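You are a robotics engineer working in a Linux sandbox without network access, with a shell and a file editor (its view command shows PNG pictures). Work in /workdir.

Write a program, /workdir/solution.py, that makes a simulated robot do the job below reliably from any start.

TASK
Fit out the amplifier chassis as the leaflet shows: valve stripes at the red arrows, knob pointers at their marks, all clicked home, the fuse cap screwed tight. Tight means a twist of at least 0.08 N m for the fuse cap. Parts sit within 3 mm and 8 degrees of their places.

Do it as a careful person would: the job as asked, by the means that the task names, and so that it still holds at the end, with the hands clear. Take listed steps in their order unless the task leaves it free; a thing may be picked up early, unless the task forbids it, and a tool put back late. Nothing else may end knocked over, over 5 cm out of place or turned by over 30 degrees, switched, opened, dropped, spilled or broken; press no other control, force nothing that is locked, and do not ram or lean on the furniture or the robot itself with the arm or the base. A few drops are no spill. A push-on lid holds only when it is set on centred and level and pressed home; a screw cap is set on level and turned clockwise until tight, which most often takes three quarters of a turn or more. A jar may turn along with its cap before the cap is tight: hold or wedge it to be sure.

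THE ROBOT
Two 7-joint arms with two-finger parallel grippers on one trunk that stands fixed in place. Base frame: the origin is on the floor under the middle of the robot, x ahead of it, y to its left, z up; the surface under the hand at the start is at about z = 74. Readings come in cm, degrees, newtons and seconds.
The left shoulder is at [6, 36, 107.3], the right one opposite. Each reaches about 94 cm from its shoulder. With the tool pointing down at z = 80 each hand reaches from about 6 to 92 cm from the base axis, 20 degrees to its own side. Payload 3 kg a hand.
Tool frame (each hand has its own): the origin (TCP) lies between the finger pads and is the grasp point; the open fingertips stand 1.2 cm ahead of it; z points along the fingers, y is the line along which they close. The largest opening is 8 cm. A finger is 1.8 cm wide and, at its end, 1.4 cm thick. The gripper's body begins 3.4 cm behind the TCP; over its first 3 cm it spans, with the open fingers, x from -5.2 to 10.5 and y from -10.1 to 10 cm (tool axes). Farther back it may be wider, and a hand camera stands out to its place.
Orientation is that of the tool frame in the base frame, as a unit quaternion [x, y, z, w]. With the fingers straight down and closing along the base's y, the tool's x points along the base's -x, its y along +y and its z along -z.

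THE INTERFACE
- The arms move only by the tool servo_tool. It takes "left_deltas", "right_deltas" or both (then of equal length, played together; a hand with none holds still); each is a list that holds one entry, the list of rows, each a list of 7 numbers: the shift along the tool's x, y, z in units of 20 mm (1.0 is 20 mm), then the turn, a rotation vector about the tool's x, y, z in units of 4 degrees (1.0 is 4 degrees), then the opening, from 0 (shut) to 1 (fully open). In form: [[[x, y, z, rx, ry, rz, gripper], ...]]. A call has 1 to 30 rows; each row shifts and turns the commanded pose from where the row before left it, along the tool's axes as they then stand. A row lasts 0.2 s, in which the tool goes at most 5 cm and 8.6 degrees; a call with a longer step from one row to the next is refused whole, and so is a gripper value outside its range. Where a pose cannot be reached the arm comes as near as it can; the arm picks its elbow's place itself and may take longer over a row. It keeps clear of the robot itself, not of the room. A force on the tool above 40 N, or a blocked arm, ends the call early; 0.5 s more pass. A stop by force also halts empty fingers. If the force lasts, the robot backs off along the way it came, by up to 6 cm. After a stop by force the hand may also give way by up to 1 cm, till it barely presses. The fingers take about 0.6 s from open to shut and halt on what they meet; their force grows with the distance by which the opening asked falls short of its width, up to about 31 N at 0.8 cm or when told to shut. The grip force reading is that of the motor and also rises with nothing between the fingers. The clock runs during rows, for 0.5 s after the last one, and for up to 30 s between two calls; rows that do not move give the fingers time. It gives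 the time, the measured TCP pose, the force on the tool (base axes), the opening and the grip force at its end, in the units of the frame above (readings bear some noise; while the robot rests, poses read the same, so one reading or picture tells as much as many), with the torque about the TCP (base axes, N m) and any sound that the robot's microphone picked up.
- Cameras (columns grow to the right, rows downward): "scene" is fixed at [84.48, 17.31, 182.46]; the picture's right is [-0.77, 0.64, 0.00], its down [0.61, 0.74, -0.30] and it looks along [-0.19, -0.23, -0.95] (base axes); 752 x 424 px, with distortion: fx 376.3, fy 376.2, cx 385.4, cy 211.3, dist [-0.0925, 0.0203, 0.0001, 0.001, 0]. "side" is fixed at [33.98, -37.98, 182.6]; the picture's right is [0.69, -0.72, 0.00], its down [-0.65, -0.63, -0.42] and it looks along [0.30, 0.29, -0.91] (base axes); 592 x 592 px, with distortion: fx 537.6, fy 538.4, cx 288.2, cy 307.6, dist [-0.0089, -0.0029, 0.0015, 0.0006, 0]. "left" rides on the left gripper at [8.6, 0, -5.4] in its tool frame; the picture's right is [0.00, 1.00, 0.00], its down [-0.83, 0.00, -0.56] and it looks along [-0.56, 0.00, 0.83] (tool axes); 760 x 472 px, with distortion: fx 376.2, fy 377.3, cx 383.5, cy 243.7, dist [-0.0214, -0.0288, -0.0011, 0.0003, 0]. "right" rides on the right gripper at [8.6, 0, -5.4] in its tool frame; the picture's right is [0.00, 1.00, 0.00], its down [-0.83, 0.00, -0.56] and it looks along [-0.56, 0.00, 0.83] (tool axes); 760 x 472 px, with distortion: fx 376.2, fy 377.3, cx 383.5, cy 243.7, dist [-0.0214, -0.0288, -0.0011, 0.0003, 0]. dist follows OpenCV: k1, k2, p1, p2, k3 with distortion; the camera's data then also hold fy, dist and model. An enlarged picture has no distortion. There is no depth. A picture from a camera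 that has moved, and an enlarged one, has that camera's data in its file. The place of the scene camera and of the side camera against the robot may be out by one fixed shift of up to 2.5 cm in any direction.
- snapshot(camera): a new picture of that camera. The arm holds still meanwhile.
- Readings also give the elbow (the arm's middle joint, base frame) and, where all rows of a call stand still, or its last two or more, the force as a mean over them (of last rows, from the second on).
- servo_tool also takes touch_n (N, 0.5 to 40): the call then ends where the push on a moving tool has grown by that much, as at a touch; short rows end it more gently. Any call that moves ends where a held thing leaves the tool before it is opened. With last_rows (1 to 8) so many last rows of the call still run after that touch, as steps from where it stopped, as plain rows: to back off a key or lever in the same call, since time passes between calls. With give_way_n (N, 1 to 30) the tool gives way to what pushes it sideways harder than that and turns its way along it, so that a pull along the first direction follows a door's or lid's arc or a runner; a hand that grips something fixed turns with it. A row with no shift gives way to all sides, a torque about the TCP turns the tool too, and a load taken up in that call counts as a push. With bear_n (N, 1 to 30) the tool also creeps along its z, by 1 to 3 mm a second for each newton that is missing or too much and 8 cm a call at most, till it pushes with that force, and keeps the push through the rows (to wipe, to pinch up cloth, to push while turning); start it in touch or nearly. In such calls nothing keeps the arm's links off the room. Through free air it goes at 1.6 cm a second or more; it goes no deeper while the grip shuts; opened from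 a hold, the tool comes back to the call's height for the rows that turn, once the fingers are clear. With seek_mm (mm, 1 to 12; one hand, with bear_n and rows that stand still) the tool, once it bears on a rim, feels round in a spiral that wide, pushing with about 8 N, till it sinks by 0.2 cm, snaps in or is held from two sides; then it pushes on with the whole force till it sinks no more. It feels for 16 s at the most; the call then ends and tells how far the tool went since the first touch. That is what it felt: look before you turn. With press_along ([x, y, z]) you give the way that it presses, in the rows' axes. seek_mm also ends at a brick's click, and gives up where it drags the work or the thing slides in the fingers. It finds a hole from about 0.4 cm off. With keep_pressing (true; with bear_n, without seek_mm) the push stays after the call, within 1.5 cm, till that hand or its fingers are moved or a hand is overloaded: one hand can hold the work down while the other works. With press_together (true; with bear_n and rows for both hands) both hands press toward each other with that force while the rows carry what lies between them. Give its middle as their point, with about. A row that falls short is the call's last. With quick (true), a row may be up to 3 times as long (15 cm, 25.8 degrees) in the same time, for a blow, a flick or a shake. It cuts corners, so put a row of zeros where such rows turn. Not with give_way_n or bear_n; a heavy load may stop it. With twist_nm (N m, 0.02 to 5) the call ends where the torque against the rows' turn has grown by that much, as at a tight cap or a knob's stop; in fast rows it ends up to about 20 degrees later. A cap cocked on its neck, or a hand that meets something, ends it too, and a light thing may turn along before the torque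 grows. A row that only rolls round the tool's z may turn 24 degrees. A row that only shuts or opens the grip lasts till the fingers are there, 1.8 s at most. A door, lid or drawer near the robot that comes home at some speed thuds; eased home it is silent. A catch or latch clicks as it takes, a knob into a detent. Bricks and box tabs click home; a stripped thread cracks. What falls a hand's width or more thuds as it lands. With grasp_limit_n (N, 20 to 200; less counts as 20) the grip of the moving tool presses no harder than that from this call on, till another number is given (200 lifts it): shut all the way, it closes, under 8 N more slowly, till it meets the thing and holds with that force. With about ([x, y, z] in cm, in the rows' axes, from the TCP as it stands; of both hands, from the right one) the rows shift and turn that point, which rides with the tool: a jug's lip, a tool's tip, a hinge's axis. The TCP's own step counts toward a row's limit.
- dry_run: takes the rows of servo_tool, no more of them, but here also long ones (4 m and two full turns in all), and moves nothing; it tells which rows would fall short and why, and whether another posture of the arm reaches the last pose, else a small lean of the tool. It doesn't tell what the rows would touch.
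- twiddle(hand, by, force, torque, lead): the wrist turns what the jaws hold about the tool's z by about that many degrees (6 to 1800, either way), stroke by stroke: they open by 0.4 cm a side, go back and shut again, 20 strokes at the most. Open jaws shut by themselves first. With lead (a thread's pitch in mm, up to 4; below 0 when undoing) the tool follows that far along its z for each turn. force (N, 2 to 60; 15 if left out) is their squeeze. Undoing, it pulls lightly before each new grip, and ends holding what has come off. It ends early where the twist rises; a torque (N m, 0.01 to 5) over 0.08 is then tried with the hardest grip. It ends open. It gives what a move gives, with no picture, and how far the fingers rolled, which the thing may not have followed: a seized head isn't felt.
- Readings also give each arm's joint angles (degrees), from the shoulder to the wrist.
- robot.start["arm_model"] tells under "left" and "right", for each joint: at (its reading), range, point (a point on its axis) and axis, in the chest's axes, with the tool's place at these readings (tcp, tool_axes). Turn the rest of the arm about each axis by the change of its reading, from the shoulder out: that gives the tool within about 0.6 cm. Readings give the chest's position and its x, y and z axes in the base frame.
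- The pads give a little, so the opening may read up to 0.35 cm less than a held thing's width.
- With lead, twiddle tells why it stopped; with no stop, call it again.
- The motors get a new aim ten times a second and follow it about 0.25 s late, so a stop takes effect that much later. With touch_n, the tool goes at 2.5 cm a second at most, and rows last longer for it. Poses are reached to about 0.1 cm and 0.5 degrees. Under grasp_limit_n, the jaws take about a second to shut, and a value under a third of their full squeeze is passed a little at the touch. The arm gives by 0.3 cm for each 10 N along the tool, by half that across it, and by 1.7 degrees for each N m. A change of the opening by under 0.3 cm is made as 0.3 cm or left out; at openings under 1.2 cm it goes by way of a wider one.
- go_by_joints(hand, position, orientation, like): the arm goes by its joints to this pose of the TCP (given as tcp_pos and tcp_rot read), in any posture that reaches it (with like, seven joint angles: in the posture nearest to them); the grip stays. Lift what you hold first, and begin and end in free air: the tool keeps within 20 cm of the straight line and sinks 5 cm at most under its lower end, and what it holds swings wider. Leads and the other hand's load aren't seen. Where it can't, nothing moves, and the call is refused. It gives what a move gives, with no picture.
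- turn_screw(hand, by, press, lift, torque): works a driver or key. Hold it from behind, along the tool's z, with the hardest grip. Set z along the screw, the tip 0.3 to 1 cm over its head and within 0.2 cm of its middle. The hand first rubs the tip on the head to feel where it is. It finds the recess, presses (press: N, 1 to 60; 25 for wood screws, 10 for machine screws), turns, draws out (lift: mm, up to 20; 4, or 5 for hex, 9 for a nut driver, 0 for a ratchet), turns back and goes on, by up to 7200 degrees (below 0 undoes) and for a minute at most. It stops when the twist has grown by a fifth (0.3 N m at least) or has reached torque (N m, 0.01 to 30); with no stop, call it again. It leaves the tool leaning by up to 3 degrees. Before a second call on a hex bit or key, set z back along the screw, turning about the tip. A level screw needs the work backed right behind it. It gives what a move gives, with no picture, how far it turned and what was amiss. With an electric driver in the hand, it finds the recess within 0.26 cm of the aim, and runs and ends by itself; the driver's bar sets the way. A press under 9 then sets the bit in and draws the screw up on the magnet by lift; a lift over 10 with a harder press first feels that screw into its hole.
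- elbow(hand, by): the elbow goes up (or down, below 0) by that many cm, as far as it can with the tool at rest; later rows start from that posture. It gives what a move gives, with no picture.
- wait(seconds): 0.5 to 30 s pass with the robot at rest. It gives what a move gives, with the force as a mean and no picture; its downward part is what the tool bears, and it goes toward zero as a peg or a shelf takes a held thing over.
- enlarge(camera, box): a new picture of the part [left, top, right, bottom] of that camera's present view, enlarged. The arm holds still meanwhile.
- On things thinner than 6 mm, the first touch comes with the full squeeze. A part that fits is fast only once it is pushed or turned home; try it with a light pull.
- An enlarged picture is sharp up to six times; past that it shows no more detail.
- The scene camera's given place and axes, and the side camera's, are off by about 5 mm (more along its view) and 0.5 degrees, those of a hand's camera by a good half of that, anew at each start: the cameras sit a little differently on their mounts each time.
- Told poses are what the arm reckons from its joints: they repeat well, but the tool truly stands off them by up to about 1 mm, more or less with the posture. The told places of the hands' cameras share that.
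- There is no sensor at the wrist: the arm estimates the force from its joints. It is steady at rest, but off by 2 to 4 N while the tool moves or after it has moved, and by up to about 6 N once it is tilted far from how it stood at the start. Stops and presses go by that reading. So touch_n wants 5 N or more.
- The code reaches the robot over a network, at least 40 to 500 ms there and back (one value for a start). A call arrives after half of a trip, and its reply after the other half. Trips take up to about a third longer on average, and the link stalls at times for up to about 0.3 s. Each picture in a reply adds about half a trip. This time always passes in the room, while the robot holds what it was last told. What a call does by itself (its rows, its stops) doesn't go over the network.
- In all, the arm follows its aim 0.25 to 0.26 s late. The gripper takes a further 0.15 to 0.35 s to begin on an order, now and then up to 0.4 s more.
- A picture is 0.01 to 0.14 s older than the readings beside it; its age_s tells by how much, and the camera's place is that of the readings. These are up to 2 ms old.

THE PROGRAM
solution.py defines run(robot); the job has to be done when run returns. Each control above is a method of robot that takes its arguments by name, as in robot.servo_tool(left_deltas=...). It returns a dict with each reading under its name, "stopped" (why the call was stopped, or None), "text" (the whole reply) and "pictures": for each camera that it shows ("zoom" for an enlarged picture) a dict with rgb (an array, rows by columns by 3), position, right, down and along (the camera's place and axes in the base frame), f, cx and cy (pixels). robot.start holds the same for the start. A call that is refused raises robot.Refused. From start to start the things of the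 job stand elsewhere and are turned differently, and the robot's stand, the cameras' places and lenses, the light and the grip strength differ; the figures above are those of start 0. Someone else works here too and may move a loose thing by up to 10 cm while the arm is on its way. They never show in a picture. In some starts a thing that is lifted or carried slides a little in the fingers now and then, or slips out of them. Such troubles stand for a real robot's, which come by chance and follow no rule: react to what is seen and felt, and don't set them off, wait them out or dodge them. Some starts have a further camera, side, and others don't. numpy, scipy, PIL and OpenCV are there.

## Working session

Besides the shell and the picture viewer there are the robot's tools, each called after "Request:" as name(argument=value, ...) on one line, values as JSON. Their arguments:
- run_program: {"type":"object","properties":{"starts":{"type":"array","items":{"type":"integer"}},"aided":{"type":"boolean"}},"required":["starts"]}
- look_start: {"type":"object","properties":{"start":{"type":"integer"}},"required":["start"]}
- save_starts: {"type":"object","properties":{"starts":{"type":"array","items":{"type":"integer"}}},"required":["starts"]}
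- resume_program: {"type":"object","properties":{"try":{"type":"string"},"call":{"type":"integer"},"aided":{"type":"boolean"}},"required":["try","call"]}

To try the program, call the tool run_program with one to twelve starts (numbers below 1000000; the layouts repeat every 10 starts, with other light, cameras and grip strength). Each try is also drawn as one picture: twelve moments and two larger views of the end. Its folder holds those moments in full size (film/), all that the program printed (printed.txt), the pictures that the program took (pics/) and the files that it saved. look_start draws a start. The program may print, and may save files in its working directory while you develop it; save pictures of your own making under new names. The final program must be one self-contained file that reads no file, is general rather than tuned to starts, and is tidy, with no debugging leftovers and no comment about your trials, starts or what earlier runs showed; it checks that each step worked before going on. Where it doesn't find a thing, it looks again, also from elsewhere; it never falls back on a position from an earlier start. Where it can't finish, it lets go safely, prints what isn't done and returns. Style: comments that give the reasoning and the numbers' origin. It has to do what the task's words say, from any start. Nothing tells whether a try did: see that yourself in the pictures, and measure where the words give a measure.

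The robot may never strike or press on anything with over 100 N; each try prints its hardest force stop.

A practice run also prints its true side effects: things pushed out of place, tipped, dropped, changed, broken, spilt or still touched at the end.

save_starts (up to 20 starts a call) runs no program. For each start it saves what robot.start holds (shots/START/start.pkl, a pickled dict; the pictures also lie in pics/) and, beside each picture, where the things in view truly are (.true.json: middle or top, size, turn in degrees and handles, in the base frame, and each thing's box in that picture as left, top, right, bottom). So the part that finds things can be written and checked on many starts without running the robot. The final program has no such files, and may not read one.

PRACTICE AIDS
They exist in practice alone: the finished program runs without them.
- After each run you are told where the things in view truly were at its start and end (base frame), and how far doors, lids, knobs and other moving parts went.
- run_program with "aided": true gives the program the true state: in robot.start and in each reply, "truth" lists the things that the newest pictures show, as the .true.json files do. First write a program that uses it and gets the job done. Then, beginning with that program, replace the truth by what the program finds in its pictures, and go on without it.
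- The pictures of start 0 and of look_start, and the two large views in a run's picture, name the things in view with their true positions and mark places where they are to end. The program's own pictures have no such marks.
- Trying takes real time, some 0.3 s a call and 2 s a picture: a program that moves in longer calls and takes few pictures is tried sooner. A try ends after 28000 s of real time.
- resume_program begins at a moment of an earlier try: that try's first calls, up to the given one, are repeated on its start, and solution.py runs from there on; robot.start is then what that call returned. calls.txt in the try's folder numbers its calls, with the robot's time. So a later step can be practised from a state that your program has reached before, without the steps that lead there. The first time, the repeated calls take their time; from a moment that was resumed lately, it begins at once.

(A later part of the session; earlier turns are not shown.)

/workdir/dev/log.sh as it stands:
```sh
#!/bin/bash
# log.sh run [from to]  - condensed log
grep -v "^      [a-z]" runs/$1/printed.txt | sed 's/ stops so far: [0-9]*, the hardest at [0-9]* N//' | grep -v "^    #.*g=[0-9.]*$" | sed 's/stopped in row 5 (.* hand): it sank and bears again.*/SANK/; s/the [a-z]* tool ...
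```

```bash
cd /workdir && echo 12-1; W=210 dev/log.sh 021_start12 | awk '/=== 1 /{c++} c==1' | awk '/=== 2 /{exit} {print}' | grep -v "touch_n\|hover\|gripped"; W=210 dev/log.sh 021_start12 | awk '/=== 17 /{c++} c' | grep -E "===|output|move|press|Trouble" ; W=210 dev/log.sh 021_start12 | grep -B6 -A6 "Trouble" | cut -c1-200; echo 18-9;  W=210 dev/log.sh 021_start18 | awk '/=== 9 /,/=== 10 /' | grep -v "touch_n\|hover" | grep -v "study.*\(knob\|can\|valve\)" | head -50
```

```text
12-1
=== 1 output valve #106 t=268 real=242
 study #106-111 output valve views 2 score 0.87 [71.87 21.61 77.55] tilt 92.0/-175 spin -88.6 moved [ 0.01 -0.01 -0.03] | [71.8, 21.7, 77.5] tilt 92 yaw 107.0
 move #111 right cost 26.3 lean 32/60 w 2.8 op 4.8 from [69.47 21.38 77.9 ] to [49.78 9.98 81.12] 
 held #122 score 0.84 shift [ 0. -0.01 0. ] spin -0.0 at [49.91 9.69 80.47] | [49.9, 9.6, 80.5] tilt 0 yaw 131.0
 study #125-134 output valve views 3 score 0.84 [50.02 9.67 78.72] tilt 0.0/-106 spin 41.5 marked True moved [ 0.05 -0.03 0.15] | [50.0, 9.7, 78.6] tilt 0 yaw 131.0
 move #134 left cost 2.1 lean 7/8 w 2.8 op 4.8 from [50.08 9.67 82.36] to [77.1 4.98 88.01] SEAT 
 held #142 score 0.73 shift [-0.03 -0.03 -0.01] spin -0.0 at [77.14 4.86 86.69] | [77.2, 4.8, 86.6] tilt 1 yaw -90.0
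 chassis #142 n 110 (([ 0.14, 0.05, -0. ]), 0.87)
 press #146 ok True above -0.06 off [-0.28 0.02]
 study #149-151 output valve views 2 score 0.84 [77.09 5. 84.35] tilt 0.0/160 spin -179.9 marked True moved [ 0.04 -0.03 0.06] off seat [-0.14 0.03 -0.01] | [77.1, 5.0, 84.2] tilt 0 yaw -90.0
=== 17 white knob #763 t=2138 real=1307
 study #763-768 white knob views 2 score 0.94/0.68 [45.35 28.43 74.97] tilt 0.0/25 spin -107.8 marked True moved [ 0.08 -0.01 0. ] 
 move #768 left cost 13.8 lean 15/15 w 2.3 op 3.1 from [45.35 28.43 75.57] to [64.23 -9.24 81.29] SEAT 
 press #782 ok True above -0.03 off [0.01 0.02]
 study #785-787 white knob views 2 score 0.79/0.66 [64.21 -9.28 80.69] tilt 0.0/-137 spin 1.8 marked True moved [-0.02 0. 0.03] off seat [-0. -0. -0.] 
 study #787-791 red knob views 2 score 0.94/0.66 [64.22 11.95 80.66] tilt 0.0/115 spin 0.1 marked True moved [-0. 0.05 0. ] off seat [0.01 0.02 0. ] | [64.2, 12.0, 80.6] tilt 0 yaw -90.0
 study #791-797 output valve views 3 score 0.88 [77.06 11.46 84.34] tilt 0.0/-173 spin 179.5 marked True moved [ 0.03 -0.01 -0. ] off seat [-0.05 0.03 -0.01] | [77.0, 11.5, 84.3] tilt 1 yaw -91.0
 study #797-801 screening can views 2 score 0.93/0.76 [69.73 11.46 82.75] tilt 0.0/74 spin 0.1 moved [0. 0.04 0. ] off seat [ 0.02 0.03 -0. ] | [69.7, 11.5, 82.7] tilt 0 yaw -90.0
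 study #801-805 blue knob views 2 score 0.89/0.57 [64.21 6.64 80.67] tilt 0.0/135 spin -1.2 marked True moved [0.01 0.01 0. ] off seat [ 0. 0.01 -0. ] | [64.2, 6.7, 80.6] tilt 0 yaw -91.0
 study #805-809 screening can views 2 score 0.95/0.84 [69.7 5.45 82.76] tilt 0.0/151 spin 52.1 moved [-0.02 0.04 -0. ] off seat [-0.01 0.02 -0. ] | [69.7, 5.5, 82.7] tilt 0 yaw -67.0
 study #809-820 output valve views 5 score 0.83 [77.1 4.96 84.35] tilt 0.0/25 spin -179.9 moved [ 0.13 -0.01 -0. ] off seat [-0.01 0.03 -0.01] | [77.1, 5.0, 84.2] tilt 0 yaw -90.0
 study #820-824 green knob views 2 score 0.95/0.67 [64.19 1.35 80.68] tilt 0.0/-162 spin -0.5 marked True moved [-0.03 0.01 0. ] off seat [-0.02 0.02 -0. ] | [64.2, 1.4, 80.6] tilt 0 yaw -91.0
 study #824-828 screening can views 2 score 0.95/0.79 [69.72 -0.53 82.77] tilt 0.0/136 spin -69.7 moved [ 0.01 0.01 -0. ] off seat [ 0.01 0.04 -0. ] | [69.7, -0.5, 82.7] tilt 0 yaw 3.0
 study #828-834 rectifier valve views 3 score 0.69 [77.03 -1.5 83.56] tilt 0.0/130 spin -178.9 marked True moved [ 0.02 0.05 -0. ] off seat [-0.08 0.07 -0.01] | [77.0, -1.5, 83.5] tilt 1 yaw -90.0
 study #834-838 yellow knob views 2 score 0.98/0.67 [64.19 -3.95 80.68] tilt 0.0/130 spin -0.5 marked True moved [-0.03 0.03 -0. ] off seat [-0.02 0.02 -0. ] 
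 study #838-845 filter capacitor views 3 score 0.56/0.55 [69.71 -6.8 82.38] tilt 0.0/152 spin -152.4 moved [ 0.02 0. -0. ] off seat [-0. 0.07 -0. ] | [69.7, -6.7, 82.3] tilt 0 yaw -115.0
 study #845-849 white knob views 2 score 0.92/0.67 [64.17 -9.23 80.69] tilt 0.0/134 spin 1.3 marked True moved [-0.03 0.05 0. ] off seat [-0.04 0.05 -0. ] 
 study #849-858 filter capacitor views 3 score 0.59/0.57 [ 69.69 -13.52 82.39] tilt 0.0/180 spin 108.6 moved [ 0.05 -0.06 -0. ] off seat [-0.02 -0.05 0. ] | [69.7, -13.5, 82.3] tilt 1 yaw 92.0
=== 1 output valve #858 t=2391 real=1434
 move #858 left cost 11.2 lean 8/8 w 2.8 op 4.8 from [77.1 4.96 86.5 ] to [50. 0. 80.87] 
 study #872-876 output valve views 2 score 0.89 [50.1 -0.09 78.72] tilt 0.0/42 spin 70.1 marked True moved [ 0.03 -0.01 0.01] | [50.0, 0.0, 78.6] tilt 0 yaw 160.0
 move #876 left cost 1.8 lean 8/8 w 2.8 op 4.8 from [50.1 -0.09 80.87] to [77.12 4.94 86.51] SEAT 
 press #888 ok True above -0.10 off [-0.2 0.1]
 study #891-893 output valve views 2 score 0.87 [77.08 4.96 84.36] tilt 0.0/-96 spin -179.3 marked True moved [ 0.05 -0.11 0.09] off seat [-0.08 -0.01 -0. ] | [77.1, 5.0, 84.2] tilt 0 yaw -90.0
 study #893-897 red knob views 2 score 0.96/0.68 [64.2 11.94 80.66] tilt 0.0/-56 spin -0.1 marked True moved [-0.07 -0.03 -0. ] off seat [-0.06 -0.01 -0. ] | [64.2, 12.0, 80.6] tilt 0 yaw -90.0
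 study #897-901 output valve views 2 score 0.90 [77.06 11.49 84.35] tilt 0.0/147 spin 179.9 marked True moved [-0.05 0. 0. ] off seat [-0.1 0.03 -0. ] | [77.0, 11.5, 84.3] tilt 1 yaw -91.0
 study #901-905 screening can views 2 score 0.94/0.75 [69.72 11.46 82.75] tilt 0.0/101 spin 0.1 moved [-0.06 -0.03 -0. ] off seat [-0.04 -0. -0. ] | [69.7, 11.5, 82.7] tilt 0 yaw -90.0
 study #905-909 blue knob views 2 score 0.90/0.61 [64.22 6.67 80.67] tilt 0.0/94 spin -0.9 marked True moved [-0.05 0.01 -0. ] off seat [-0.05 0.02 -0. ] | [64.2, 6.7, 80.6] tilt 0 yaw -91.0
 study #909-913 screening can views 2 score 0.96/0.77 [69.72 5.44 82.76] tilt 0.0/130 spin 52.1 moved [-0.04 -0.03 0. ] off seat [-0.05 -0.02 -0. ] | [69.7, 5.5, 82.7] tilt 0 yaw -67.0
 study #913-917 output valve views 2 score 0.88 [77.1 4.96 84.35] tilt 0.0/130 spin -179.7 marked True moved [ 0.02 0. -0. ] off seat [-0.07 -0. -0. ] | [77.1, 5.0, 84.2] tilt 0 yaw -90.0
 study #917-921 green knob views 2 score 0.96/0.67 [64.2 1.35 80.68] tilt 0.0/145 spin -0.4 marked True moved [-0.04 -0.02 0. ] off seat [-0.06 -0. -0. ] | [64.2, 1.4, 80.6] tilt 0 yaw -91.0
 study #921-925 screening can views 2 score 0.95/0.76 [69.71 -0.54 82.77] tilt 0.0/82 spin -69.7 moved [-0.06 -0.04 0. ] off seat [-0.05 -0. -0. ] | [69.7, -0.5, 82.7] tilt 0 yaw 3.0
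 study #925-929 rectifier valve views 2 score 0.70 [77.05 -1.5 83.57] tilt 0.0/134 spin -178.4 marked True moved [-0.04 -0.03 0. ] off seat [-0.12 0.04 -0. ] | [77.0, -1.5, 83.5] tilt 1 yaw -90.0
 study #929-933 yellow knob views 2 score 0.98/0.66 [64.2 -3.92 80.68] tilt 0.0/117 spin -0.3 marked True moved [-0.05 -0. -0. ] off seat [-0.06 0.02 -0. ] 
 study #933-939 filter capacitor views 3 score 0.65/0.56 [69.83 -6.84 82.49] tilt 3.6/164 spin -156.8 moved [ 0.06 -0.07 0.11] off seat [0.06 0. 0.11] | [69.7, -6.7, 82.3] tilt 0 yaw -115.0
 study #939-943 white knob views 2 score 0.87/0.65 [64.19 -9.23 80.69] tilt 0.0/111 spin 1.4 marked True moved [-0.03 -0.04 0. ] off seat [-0.07 0.01 -0. ] 
 study #943-949 filter capacitor views 3 score 0.57/0.60 [ 69.67 -13.49 82.39] tilt 0.0/-138 spin 105.3 moved [-0.07 -0. 0. ] off seat [-0.1 -0.05 0. ] | [69.7, -13.5, 82.3] tilt 1 yaw 92.0
 study #711-713 green knob views 2 score 0.92/0.68 [64.23 1.33 80.68] tilt 0.0/61 spin -0.5 marked True moved [ 0.08 -0.02 0.32] off seat [ 0.01 0.01 -0. ] | [64.2, 1.4, 80.6] tilt 0 yaw -91.0
=== 16 yellow knob #713 t=1997 real=1254
 unwind #715 right [-140.3, 60.4, 130.7, 149.9, -42.0, 81.8, 17.2]
 study #713-721 yellow knob views 2 score 0.91/0.71 [ 54.68 -27.3 75.34] tilt 26.3/-175 spin -90.5 marked True moved [-0.03 -0.02 0.13] 
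 move #721 right cost 19.2 lean 11/38 w 2.3 op 4.3 from [ 54.77 -27.25 76.41] to [ 63.7 -31.95 76.7 ] 
 hover #724 score 0.07 shift [-0.02 0.02 -0. ]
Trouble: the yellow knob isn't where it was.
 unwind #735 right [114.9, -17.7, -99.1, 116.7, -18.1, 73.7, 9.5]
found 18 #741 t=2083 real=1283 chassis [71.51 -1.09 79.37] tilt 0.1/60 spin -0.0 holders 3
 study #741-746 yellow knob views 2 score 0.91/0.65 [ 47.45 -26.13 74.97] tilt 0.0/12 spin -93.8 marked True moved [ 0.11 -0.01 0. ] 
 move #746 right cost 9.7 lean 15/15 w 2.3 op 3.1 from [ 47.45 -26.13 75.57] to [64.22 -3.98 81.28] SEAT 
 hover #748 score 0.83 shift [-0.06 -0.03 -0. ]
 gripped #751 o=2.19 hold [-0.19 0. 0.57]
18-9
=== 9 filter capacitor #392 t=1060 real=856
 study #392-396 filter capacitor views 2 score 0.83/0.51 [ 65.54 -30.23 76.57] tilt 90.2/102 spin 12.1 moved [0.03 0.01 0.03] | [65.6, -30.3, 76.6] tilt 90 yaw 12.0
 move #396 right cost 30.6 lean 15/15 w 3.5 op 5.5 from [ 65.89 -31.89 76.57] to [ 46.65 -17.67 75.75] 
 gripped #402 o=3.38 hold [1.63 0. 0.49]
 #404 t=1097 r p=[63.33, -30.01, 81.88] F=[0.5, 2.1, -0.4] o=0.0 g=27.2 stopped in row 4 (right hand): the held thing left the tool
Trouble: the filter capacitor slipped out of the fingers.
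found 18 #413 t=1117 real=890 chassis [71.42 -5.92 79.3 ] tilt 0.1/-106 spin -0.1 holders 3
 study #413-418 filter capacitor views 2 score 0.93/0.52 [ 65.87 -31.92 76.53] tilt 90.0/101 spin 11.4 moved [ 0.04 -0.03 -0.02] | [65.9, -32.0, 76.6] tilt 90 yaw 11.0
 move #418 right cost 29.6 lean 15/15 w 3.5 op 5.5 from [ 65.85 -31.79 77.01] to [ 45.93 -16.2 76.23] 
 gripped #423 o=3.38 hold [-0.06 -0. 0.56]
 held #426 score 0.65 shift [0.01 0.04 0.01] spin -0.0 at [ 45.78 -16.11 77.57] | [45.7, -16.2, 77.6] tilt 90 yaw -90.0
 study #429-433 filter capacitor views 2 score 0.93/0.54 [ 71.75 -25.6 76.57] tilt 89.7/-87 spin 2.6 moved [ 0.03 -0.06 0.02] | [71.8, -25.6, 76.6] tilt 90 yaw 3.0
 move #433 right cost 15.7 lean 45/45 w 3.5 op 5.5 from [ 71.83 -27.3 76.58] to [ 73.8 -36.6 79.4] 
 gripped #439 o=3.42 hold [1.2 0. 1.13]
 held #443 score 0.65 shift [-0. 0.03 -0. ] spin 0.0 at [ 73.72 -36.63 79.54] | [73.7, -36.6, 79.5] tilt 1 yaw -97.0
 study #446-450 filter capacitor views 2 score 0.91/0.63 [ 73.74 -36.54 77.7 ] tilt 0.0/-51 spin -166.4 moved [ 0.02 0.05 -0.04] | [73.7, -36.6, 77.7] tilt 0 yaw -97.0
 move #450 right cost 2.6 lean 8/8 w 3.5 op 5.5 from [ 73.74 -36.54 79.4 ] to [ 69.61 -11.72 83.99] SEAT 
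 gripped #455 o=3.44 hold [0.15 0. 1.74]
 held #458 score 0.79 shift [-0.01 0.04 -0.01] spin -0.0 at [ 69.61 -11.71 85.01] | [69.6, -11.8, 85.0] tilt 0 yaw -131.0
 chassis #458 n 102 (([ 0.06, -0.02, 0.01]), 0.85)
 press #462 ok True above 0.01 off [0.03 0.01]
 study #465-469 filter capacitor views 3 score 0.61/0.55 [ 69.63 -11.77 82.3 ] tilt 0.0/145 spin 159.5 moved [-0.08 -0.03 -0.02] off seat [-0.02 -0.03 0. ] | [69.7, -11.8, 82.3] tilt 0 yaw -131.0
=== 10 filter capacitor #469 t=1262 real=979
=== 9 filter capacitor #831 t=2207 real=1432
 move #831 right cost 3.8 lean 6/0 w 3.5 op 4.3 from [ 69.63 -11.75 84.43] to [ 69.64 -11.75 84.49] SEAT 
 gripped #836 o=3.46 hold [-0.01 0. 2.2 ]
 press #840 ok False above -0.06 off [ 0.1 -0.02]
 study #843-847 filter capacitor views 3 score 0.53/0.52 [ 69.68 -11.72 82.3 ] tilt 0.0/-19 spin 170.3 moved [-0.07 0.05 0.07] off seat [0.04 0.03 0. ] | [69.7, -11.8, 82.3] tilt 1 yaw -120.0
 study #895-901 filter capacitor views 3 score 0.52/0.54 [ 69.67 -11.74 82.29] tilt 0.0/25 spin 170.3 moved [-0.01 -0.03 -0. ] off seat [0.03 0.01 0. ] | [69.7, -11.8, 82.3] tilt 1 yaw -120.0
 study #905-912 filter capacitor views 3 score 0.59/0.61 [ 69.5 -18.35 82.29] tilt 0.0/179 spin -110.9 moved [-0.01 0.02 0. ] off seat [-0.13 -0. 0. ] | [69.6, -18.4, 82.3] tilt 1 yaw -150.0
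RESULT ++++++++++++++++++ troubles 2 t=2415 real=1545 calls=913
```

```bash
cd /workdir && wc -l src/*.py && cat src/10_base.py src/20_shapes.py src/25_things.py
```

```text
   107 src/10_base.py
   126 src/20_shapes.py
   154 src/25_things.py
   235 src/30_view.py
   446 src/40_bench.py
   196 src/50_arm.py
   277 src/60_plan.py
   141 src/70_scout.py
   267 src/80_job.py
  1949 total
"""Fit out the valve amplifier chassis.

Lengths are in cm, angles in degrees, forces in N.  A pose is a 4 x 4 matrix in the base frame.
"""
import copy
import itertools
from dataclasses import dataclass
from functools import cached_property, lru_cache

import cv2
import numpy as np
from scipy import linalg, ndimage, sparse
from scipy.spatial.transform import Rotation

# ---------------------------------------------------------------------------------------------
# Geometry (most helpers take stacks of vectors or poses as well as single ones)
# ---------------------------------------------------------------------------------------------

UP = np.array([0.0, 0.0, 1.0])
DOWN = np.diag([-1.0, 1.0, -1.0])  # tool axes with the fingers down, closing along the base's y
CELL = 0.2                         # side of a cell of the height maps
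CORNER = np.array([10.0, -90.0])   # they cover all that the hands can reach on the table
MAP_SIZE = (550, 900)


def norm(v):
    return np.linalg.norm(v, axis=-1)


def unit(v):
    return v / np.maximum(norm(v), 1e-9)[..., None]


def dot(a, b):
    return np.sum(a * b, axis=-1)


def wrap(degrees):
    return (degrees + 180.0) % 360.0 - 180.0


def heading(degrees):
    """The level unit vector at this angle from the base's x."""
    angle = np.radians(degrees)
    return np.stack([np.cos(angle), np.sin(angle), np.zeros_like(angle)], axis=-1)


def bearing(v):
    return np.degrees(np.arctan2(v[..., 1], v[..., 0]))


def angle_between(a, b):
    return np.degrees(np.arccos(np.clip(dot(unit(a), unit(b)), -1.0, 1.0)))


def turn(vector):
    """The rotation matrix of a rotation vector in degrees."""
    vector = np.asarray(vector, float)
    matrices = Rotation.from_rotvec(vector.reshape(-1, 3), degrees=True).as_matrix()
    return matrices.reshape(vector.shape + (3,))


def yawed(degrees):
    return turn(np.multiply.outer(degrees, UP))


def swing(a, b):
    """The rotation vector of the shortest turn from direction a to direction b."""
    axis = np.cross(a, b) + [1e-7, 0.0, 0.0]  # opposite directions need some axis too
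    return unit(axis) * angle_between(a, b)[..., None]


def frame(axes=np.eye(3), place=np.zeros(3)):
    axes, place = np.asarray(axes, float), np.asarray(place, float)
    pose = np.zeros(np.broadcast_shapes(axes.shape[:-2], place.shape[:-1]) + (4, 4))
    pose[..., :3, :3], pose[..., :3, 3], pose[..., 3, 3] = axes, place, 1.0
    return pose


def place_of(pose):
    return pose[..., :3, 3]


def axis_of(pose):
    return pose[..., :3, 2]


def shifted(pose, by):
    return frame(pose[..., :3, :3], place_of(pose) + by)


def carry(pose, points):
    """Points given in a pose's own frame, in the frame that the pose is given in."""
    return np.asarray(points) @ np.swapaxes(pose[..., :3, :3], -1, -2) + place_of(pose)[..., None, :]


def grid(*axes):
    return np.stack(np.meshgrid(*axes, indexing="ij"), axis=-1).reshape(-1, len(axes)).astype(float)


def corners(x, y, z):
    return grid(x, y, z)


def cells_of(points):
    index = np.rint((points[..., :2] - CORNER) / CELL).astype(int)
    return np.clip(index[..., 0], 0, MAP_SIZE[0] - 1), np.clip(index[..., 1], 0, MAP_SIZE[1] - 1)


# ---------------------------------------------------------------------------------------------
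# Shapes.  Each one tells which edges and which coloured patches an eye at a given place sees.
# ---------------------------------------------------------------------------------------------

# Colours as (hue, its tolerance, least and most saturation, least and most lightness).  Hue and
# saturation are the angle and length of (log R/G, log B/G) after white balance; lightness is the
# log of the brightness over that of the surroundings.  The limits hold nine tenths of each paint.
PAINTS = {"red": (0, 22, 0.35, 9, -9, 9), "orange": (-43, 20, 0.45, 9, -9, 9), "yellow": (-80, 15, 0.4, 9, -9, 9),
          "green": (-150, 25, 0.35, 9, -9, 9), "blue": (130, 17, 0.36, 9, -9, 9), "mat": (143, 18, 0.14, 0.4, -9, 9),
          "wood": (-57, 16, 0.24, 0.55, -9, 9), "grey": (0, 999, -9, 0.25, -9, 9), "dark": (0, 999, -9, 0.5, -9, -0.3),
          "cream": (0, 999, -9, 0.18, 0.2, 9), "mirror": (0, 999, -9, 0.42, -9, 9)}
COLOURS = list(PAINTS)


def circle(x, y, z, radius, count=16):
    """Points on a level circle, each with the direction of the edge there."""
    angles = (np.arange(count) + 0.5) * 360.0 / count
    return np.c_[[x, y, z] + radius * heading(angles), heading(angles + 90.0)]


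def line(a, b, count=12):
    a, b = np.asarray(a, float), np.asarray(b, float)
    shares = (np.arange(count)[:, None] + 0.5) / count
    return np.c_[a + shares * (b - a), np.tile(unit(b - a), (count, 1))]


def rectangle(x, y, z, spacing=1.0):
    loop = [(x[0], y[0], z), (x[1], y[0], z), (x[1], y[1], z), (x[0], y[1], z)]
    return np.concatenate([line(a, b, max(3, int(norm(np.subtract(a, b)) / spacing)))
                           for a, b in zip(loop, loop[1:] + loop[:1])])


class Flat:
    """A thing whose edges stay where they are for any eye above it."""
    stands = True

    def __init__(self, edges, paint=()):
        self.wire = np.concatenate(edges)
        self.length = 2 * norm(self.wire[:, :3]).max()
        self.colours = np.array([COLOURS.index(colour) for colour, spots in paint for _ in spots], int)
        self.spots = np.array([spot for _, spots in paint for spot in spots], float).reshape(-1, 3)

    def edges(self, eyes):
        wire = np.broadcast_to(self.wire, (len(eyes),) + self.wire.shape)
        return wire[..., :3], wire[..., 3:], np.ones(wire.shape[:2])

    def patches(self, eyes):
        spots = np.broadcast_to(self.spots, (len(eyes),) + self.spots.shape)
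        return spots, self.colours, np.ones(spots.shape[:2])


class Turned:
    """A body of revolution.  Its frame is at its middle, with z towards the end that goes up.

    Heights are given from its foot.  solids and glass: (from, to, radius) of opaque and of clear
    cylinders; rings: (height, radius) of visible circles; dome: (height, radius) of the base of a
    round top; paint: (colour, from, to, radius) of a wall, or of a face where from equals to.
    One that is too slim to stand is upright only in a hole or in the fingers.
    """

    def __init__(self, length, solids, rings, paint, glass=(), dome=None, stands=True):
        self.length, self.dome, self.stands = length, dome, stands
        self.solids = list(solids)
        if dome:  # the cylinder inside the dome stands for it where it hides things
            self.solids.append((dome[0], (dome[0] + length) / 2, 0.86 * dome[1]))
        self.walls = np.array([(z, r, min(1.0, (z1 - z0) / 2.0)) for z0, z1, r in [*solids, *glass]
                               for z in np.linspace(z0, z1, 2 * int(3 + z1 - z0) + 1)[1::2]])
        self.rings = np.concatenate([circle(0, 0, z, r) for z, r in rings])
        spots = []
        for colour, z0, z1, r in paint:
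            if z0 == z1:
                outward = UP if z0 > length / 2 else -UP
                spots += [(COLOURS.index(colour), *(r * side + z0 * UP), *outward, r * r)
                          for side in heading(np.array([45.0, 135.0, 225.0, 315.0]))]
            else:
                spots += [(COLOURS.index(colour), *(r * side + z * UP), *side, r * (z1 - z0) / 4)
                          for side in heading(np.array([-45.0, 0.0, 45.0])) for z in np.linspace(z0, z1, 7)[1::2]]
        self.spots = np.array(spots)

    def _facing(self, eyes):
        """Work in a frame at the foot that is spun so that the eye lies over its +x."""
        eye = np.c_[norm(eyes[:, :2]), np.zeros(len(eyes)), eyes[:, 2] + self.length / 2]
        return eye[:, None], frame(yawed(bearing(eyes)), -UP * self.length / 2)

    def _in_sight(self, points, eye):
        """False where the line from a point to the eye runs through one of the solids."""
        ray = eye - points
        rise = np.where(np.abs(ray[..., 2]) < 1e-6, 1e-6, ray[..., 2])
        nearest = -dot(points[..., :2], ray[..., :2]) / np.maximum(dot(ray[..., :2], ray[..., :2]), 1e-9)
        clear = np.ones(ray.shape[:-1], bool)
        for z0, z1, radius in self.solids:
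            a, b = (z0 + 0.02 - points[..., 2]) / rise, (z1 - 0.02 - points[..., 2]) / rise
            enter, leave = np.maximum(np.minimum(a, b), 0.0), np.maximum(a, b)
            share = np.clip(nearest, enter, np.maximum(enter, leave))[..., None]
            clear &= (leave <= enter) | (norm((points + share * ray)[..., :2]) > radius - 0.02)
        return clear

    def edges(self, eyes):
        eye, spun = self._facing(eyes)
        z, r, share = self.walls.T
        grazing = np.degrees(np.arccos(np.minimum(r / np.maximum(eye[..., 0], 1e-6), 1.0)))
        foreshortened = share * unit(eye)[..., 0] * (grazing > 0)
        pieces = [(r[:, None] * heading(side * grazing) + np.outer(z, UP), UP, foreshortened) for side in (-1, 1)]
        pieces.append((self.rings[:, :3], self.rings[:, 3:], np.ones((len(eyes), len(self.rings)))))
        if self.dome:
            # Squeezed along z the dome is part of a unit sphere, whose outline is a circle.
            base, radius = self.dome
            stretch = np.array([radius, radius, self.length - base])
            sight = (eye - base * UP) / stretch
            far = norm(sight)[..., None]
            side = np.array([0.0, 1.0, 0.0])
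            over = np.cross(sight / far, side)
            cos, sin = heading(np.linspace(20.0, 160.0, 8)).T[:2, :, None]
            rim = sight / far ** 2 + np.sqrt(1 - far ** -2.0) * (cos * side + sin * over)
            pieces.append((rim * stretch + base * UP, unit((cos * over - sin * side) * stretch), rim[..., 2] > 0))
        points, tangents = (np.concatenate([np.broadcast_to(p[k], p[2].shape + (3,)) for p in pieces], 1) for k in (0, 1))
        weights = np.concatenate([p[2] for p in pieces], 1) * self._in_sight(points, eye)
        return carry(spun, points), tangents @ np.swapaxes(spun[:, :3, :3], 1, 2), weights

    def patches(self, eyes):
        eye, spun = self._facing(eyes)
        points, outward, area = self.spots[:, 1:4], self.spots[:, 4:7], self.spots[:, 7]
        weights = area * np.maximum(dot(unit(eye - points), outward), 0.0) * self._in_sight(points, eye)
        return carry(spun, points), self.spots[:, 0].astype(int), weights


# ---------------------------------------------------------------------------------------------
# The things of the job.  Their sizes were measured in close pictures from the hands' cameras.
# ---------------------------------------------------------------------------------------------

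@dataclass(eq=False)
class Kind:
    name: str
    shape: Turned
    body: tuple              # (from, to, radius) of the stretches of its hull, from the foot up
    stations: tuple          # heights on its axis at which the fingers may take it
    sunk: float = 0.0        # how deep its foot lies under the top of the holder that it comes in
    mark: str = ""           # "stripe" or "pointer"; that lies on the +x side of the part's frame
    ink: int = 1             # 1 for a light mark, -1 for a dark one
    topsy: bool = False      # whether it can stand on its head

    @property
    def length(self):
        return self.shape.length

    @property
    def radius(self):
        return max(radius for _, _, radius in self.body)

    @cached_property
    def skin(self):
        """Points all over its hull, closer together than the cells of a height map."""
        hoops = [(z, radius) for z0, z1, radius in self.body for z in np.linspace(z0, z1, 2 + int((z1 - z0) / 0.12))]
        hoops += [(z, r) for z0, z1, radius in self.body for z in (z0, z1) for r in np.arange(0.0, radius, 0.12)]
        return np.concatenate([circle(0, 0, z - self.length / 2, radius, 80)[:, :3] for z, radius in hoops])

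    def foot(self, pose):
        return place_of(pose) - self.length / 2 * axis_of(pose)

    def hull(self, pose):
        """Points on hoops around it."""
        rims = [circle(0, 0, z - self.length / 2, radius, 12)[:, :3]
                for z0, z1, radius in self.body for z in np.linspace(z0, z1, 2 + int((z1 - z0) / 1.5))]
        return carry(pose, np.concatenate(rims))


def large_valve(name, length, colour):
    low, high = 3.1 + np.multiply([0.197, 0.745], length - 3.1)  # the mica discs at the ends of its anode
    dome = length - 0.58
    shape = Turned(length, solids=[(1.21, 3.09, 1.58), (low, high, 0.86)], glass=[(3.14, dome, 1.36)], dome=(dome, 1.36),
                   rings=[(1.21, 1.58), (3.09, 1.58), (3.14, 1.36), (low, 1.25), (high, 1.25), (dome, 1.36)],
                   paint=[(colour, 1.21, 3.09, 1.58)])
    return Kind(name, shape, ((0.0, 1.2, 1.0), (1.2, 3.1, 1.58), (3.1, length, 1.38)),
                stations=(length - 1.5, length - 2.5, length / 2), sunk=0.9, mark="stripe")


def knob(name, colour, length=1.8, radius=1.13, bore=0.35, **more):
    shape = Turned(length, solids=[(0.0, length - 0.45, radius), (length - 0.45, length - 0.03, radius - 0.04)],
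                   rings=[(0.0, bore), (0.0, radius), (length - 0.45, radius), (length - 0.03, radius - 0.04)],
                   paint=[(colour, length, length, 0.7), (colour.replace("cream", "grey"), 0.0, length - 0.2, radius)])
    return Kind(name, shape, ((0.0, length, radius),), stations=(length - 0.7, length - 0.3), topsy=True, **more)


OUTPUT_VALVE = large_valve("output valve", 9.3, "dark")
RECTIFIER = large_valve("rectifier valve", 7.7, "orange")
SMALL_VALVE = Kind("small valve",
                   Turned(5.7, solids=[(1.75, 4.46, 0.62)], glass=[(0.7, 5.3, 0.96)], dome=(5.3, 0.96),
                          rings=[(1.75, 0.9), (4.46, 0.9), (5.3, 0.96)], paint=[("mirror", 1.9, 4.3, 0.62)]),
                   ((0.0, 0.7, 0.6), (0.7, 5.7, 0.98)), stations=(4.5, 3.7, 2.9), sunk=0.7)
CAN = Kind("screening can",
           Turned(6.5, solids=[(0.0, 6.5, 1.38)], paint=[("mirror", 0.5, 6.0, 1.38), ("mirror", 6.5, 6.5, 0.95)],
                  rings=[(0.0, 1.38), (0.0, 1.17), (6.17, 1.38), (6.5, 1.37), (6.5, 0.49)]),
           ((0.0, 6.5, 1.39),), stations=(5.3, 4.3, 3.3), topsy=True)
CAPACITOR = Kind("filter capacitor",
                 Turned(5.8, solids=[(0.06, 5.55, 1.74)], rings=[(0.06, 1.74), (4.64, 1.74), (5.15, 1.74), (5.8, 1.35)],
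                        paint=[("blue", 0.3, 4.4, 1.74), ("yellow", 4.8, 5.0, 1.74)]),
                 ((0.0, 5.8, 1.75),), stations=(4.6, 3.8, 2.9), topsy=True)
FUSE = Kind("fuse",
            Turned(3.2, solids=[(0.0, 0.5, 0.3), (2.7, 3.2, 0.3)], glass=[(0.5, 2.7, 0.28)], stands=False,
                   rings=[(z, 0.3) for z in (0.0, 0.5, 2.7, 3.2)], paint=[("mirror", 0.0, 0.5, 0.3), ("mirror", 2.7, 3.2, 0.3)]),
            ((0.0, 3.2, 0.3),), stations=(3.0,), sunk=1.2)
FUSE_CAP = knob("fuse cap", "dark", length=2.15, radius=1.17, bore=0.8)
KNOBS = [knob(f"{name} knob", colour, mark="pointer", ink=ink) for name, colour, ink in
         [("red", "red", 1), ("blue", "blue", 1), ("green", "green", 1), ("yellow", "yellow", -1), ("white", "cream", -1)]]


@dataclass(eq=False)
class Seat:
    kind: Kind
    spot: tuple              # on the chassis' top, in the chassis' frame
    mouth: float             # height over the top at which the part's foot first meets something
    depth: float             # height of its foot over the top when it is home
    entered: float           # a light push leaves it under this height over its home only if it is past all rims
    facing: float = None     # where its mark has to point, from the chassis' x
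    clicks: bool = True
    lean: float = 5.5        # how far it may lean there

    def pose(self, chassis, foot=None, spin=None):
        """The part's pose when home, or with its foot at another height or with another spin."""
        height = (self.depth if foot is None else foot) + self.kind.length / 2
        return chassis @ frame(yawed((self.facing or 0.0) if spin is None else spin), [*self.spot, height])


# The chassis' frame is at the middle of its top, with x from the knobs to the large valves.
LARGE_SOCKETS = [(5.6, 12.5), (5.6, 6.0), (5.6, -0.5)]
SMALL_SOCKETS = [(-1.8, 12.5), (-1.8, 6.5), (-1.8, 0.5)]
CLAMPS = [(-1.8, -5.8), (-1.8, -12.4)]
SHAFTS = [(-7.3, 13.0 - 5.3 * k) for k in range(5)]
HOLDER = (-7.6, -13.5)
FITTINGS = [(LARGE_SOCKETS, 1.75, 1.25), (SMALL_SOCKETS, 1.15, 0.85), (CLAMPS, 2.15, 1.5), (SHAFTS, 0.5, 1.45),
            ([HOLDER], 0.8, 2.2)]  # with their radii and heights
TRANSFORMER = ((2.8, 10.0), (-15.0, -6.5), (0.0, 6.1))

# The leaflet's steps, in its order.  Stripes face the arrows in front of the sockets; the knobs'
# marks lie behind them.  The heights were felt with the parts; a valve's pins bind as high up as
# its socket's rim, so that only the firm push tells whether they have entered.
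SEATS = [*(Seat(kind, spot, 1.24, 0.35, 1.3, 180.0) for kind, spot in zip((OUTPUT_VALVE, OUTPUT_VALVE, RECTIFIER), LARGE_SOCKETS)),
         *(Seat(SMALL_VALVE, spot, 0.84, 0.35, 1.0, lean=2.5) for spot in SMALL_SOCKETS),  # or the can won't go over it
         *(Seat(CAN, spot, 6.05, 0.15, 0.45) for spot in SMALL_SOCKETS),
         *(Seat(CAPACITOR, spot, 1.5, 0.1, 1.28) for spot in CLAMPS),
         Seat(FUSE, HOLDER, 2.2, 0.1, 0.8, clicks=False, lean=12.0), Seat(FUSE_CAP, HOLDER, 3.3, 1.52, 0.55, clicks=False, lean=12.0),
         *(Seat(kind, spot, 1.42, 0.4, 0.5, 0.0) for kind, spot in zip(KNOBS, SHAFTS))]

CHASSIS = Flat([*(circle(*spot, 0.07, r) for spot in SHAFTS for r in (1.569, 1.248)),
                *(circle(*spot, 1.31, r) for spot in LARGE_SOCKETS for r in (1.686, 0.957)),
                *(circle(*spot, 0.91, r) for spot in SMALL_SOCKETS for r in (1.109, 0.647)),
                *(circle(*spot, 1.56, r) for spot in CLAMPS for r in (2.084, 1.847)),
                line((-5.14, -15, 0.07), (-5.14, 15, 0.07), 20)])
CHASSIS_OUTLINE = Flat([rectangle((-10, 10), (-16, 16), 0.0), line((-5.14, -15, 0), (-5.14, 15, 0), 30),
                        *(circle(*spot, 0.0, 1.4, 8) for spot in SHAFTS),
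                        *(circle(*spot, 1.24, 0.96, 8) for spot in LARGE_SOCKETS),
                        *(circle(*spot, 1.49, 1.85, 12) for spot in CLAMPS)])
CHASSIS_HEIGHT, MAT_HEIGHT, HOLDER_HEIGHT = 4.5, 0.8, 1.2


@dataclass(eq=False)
class Holder:
    """A wooden block with holes, in which parts come.  Its frame is at the middle of its top."""
    width: float
    length: float
    holes: tuple
    bore: float
    takes: tuple

    @cached_property
    def shape(self):
        x, y = self.width / 2, self.length / 2
        spots = grid([0.5 - x, x - 0.5], np.linspace(0.5 - y, y - 0.5, 8), [0.0])
        return Flat([rectangle((-x, x), (-y, y), 0.0, 0.5)], [("wood", spots)])


HOLDERS = [Holder(5.4, 21.0, (-7.0, 0.0, 7.0), 1.1, (OUTPUT_VALVE, RECTIFIER)),
           Holder(5.0, 21.0, (-7.0, 0.0, 7.0), 0.7, (SMALL_VALVE,)),
           Holder(3.6, 3.6, (0.0,), 0.4, (FUSE,))]

# An A3 sheet that leans back by 30 degrees; its frame is on the table under the middle of its foot.
LEAFLET_CORNERS = np.array([(0.0, -21.0, 1.0), (0.0, 21.0, 1.0), (14.85, 21.0, 26.7), (14.85, -21.0, 26.7)])
LEAFLET = Flat([line(a, b, 30) for a, b in zip(LEAFLET_CORNERS, np.roll(LEAFLET_CORNERS, 1, 0))])
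```

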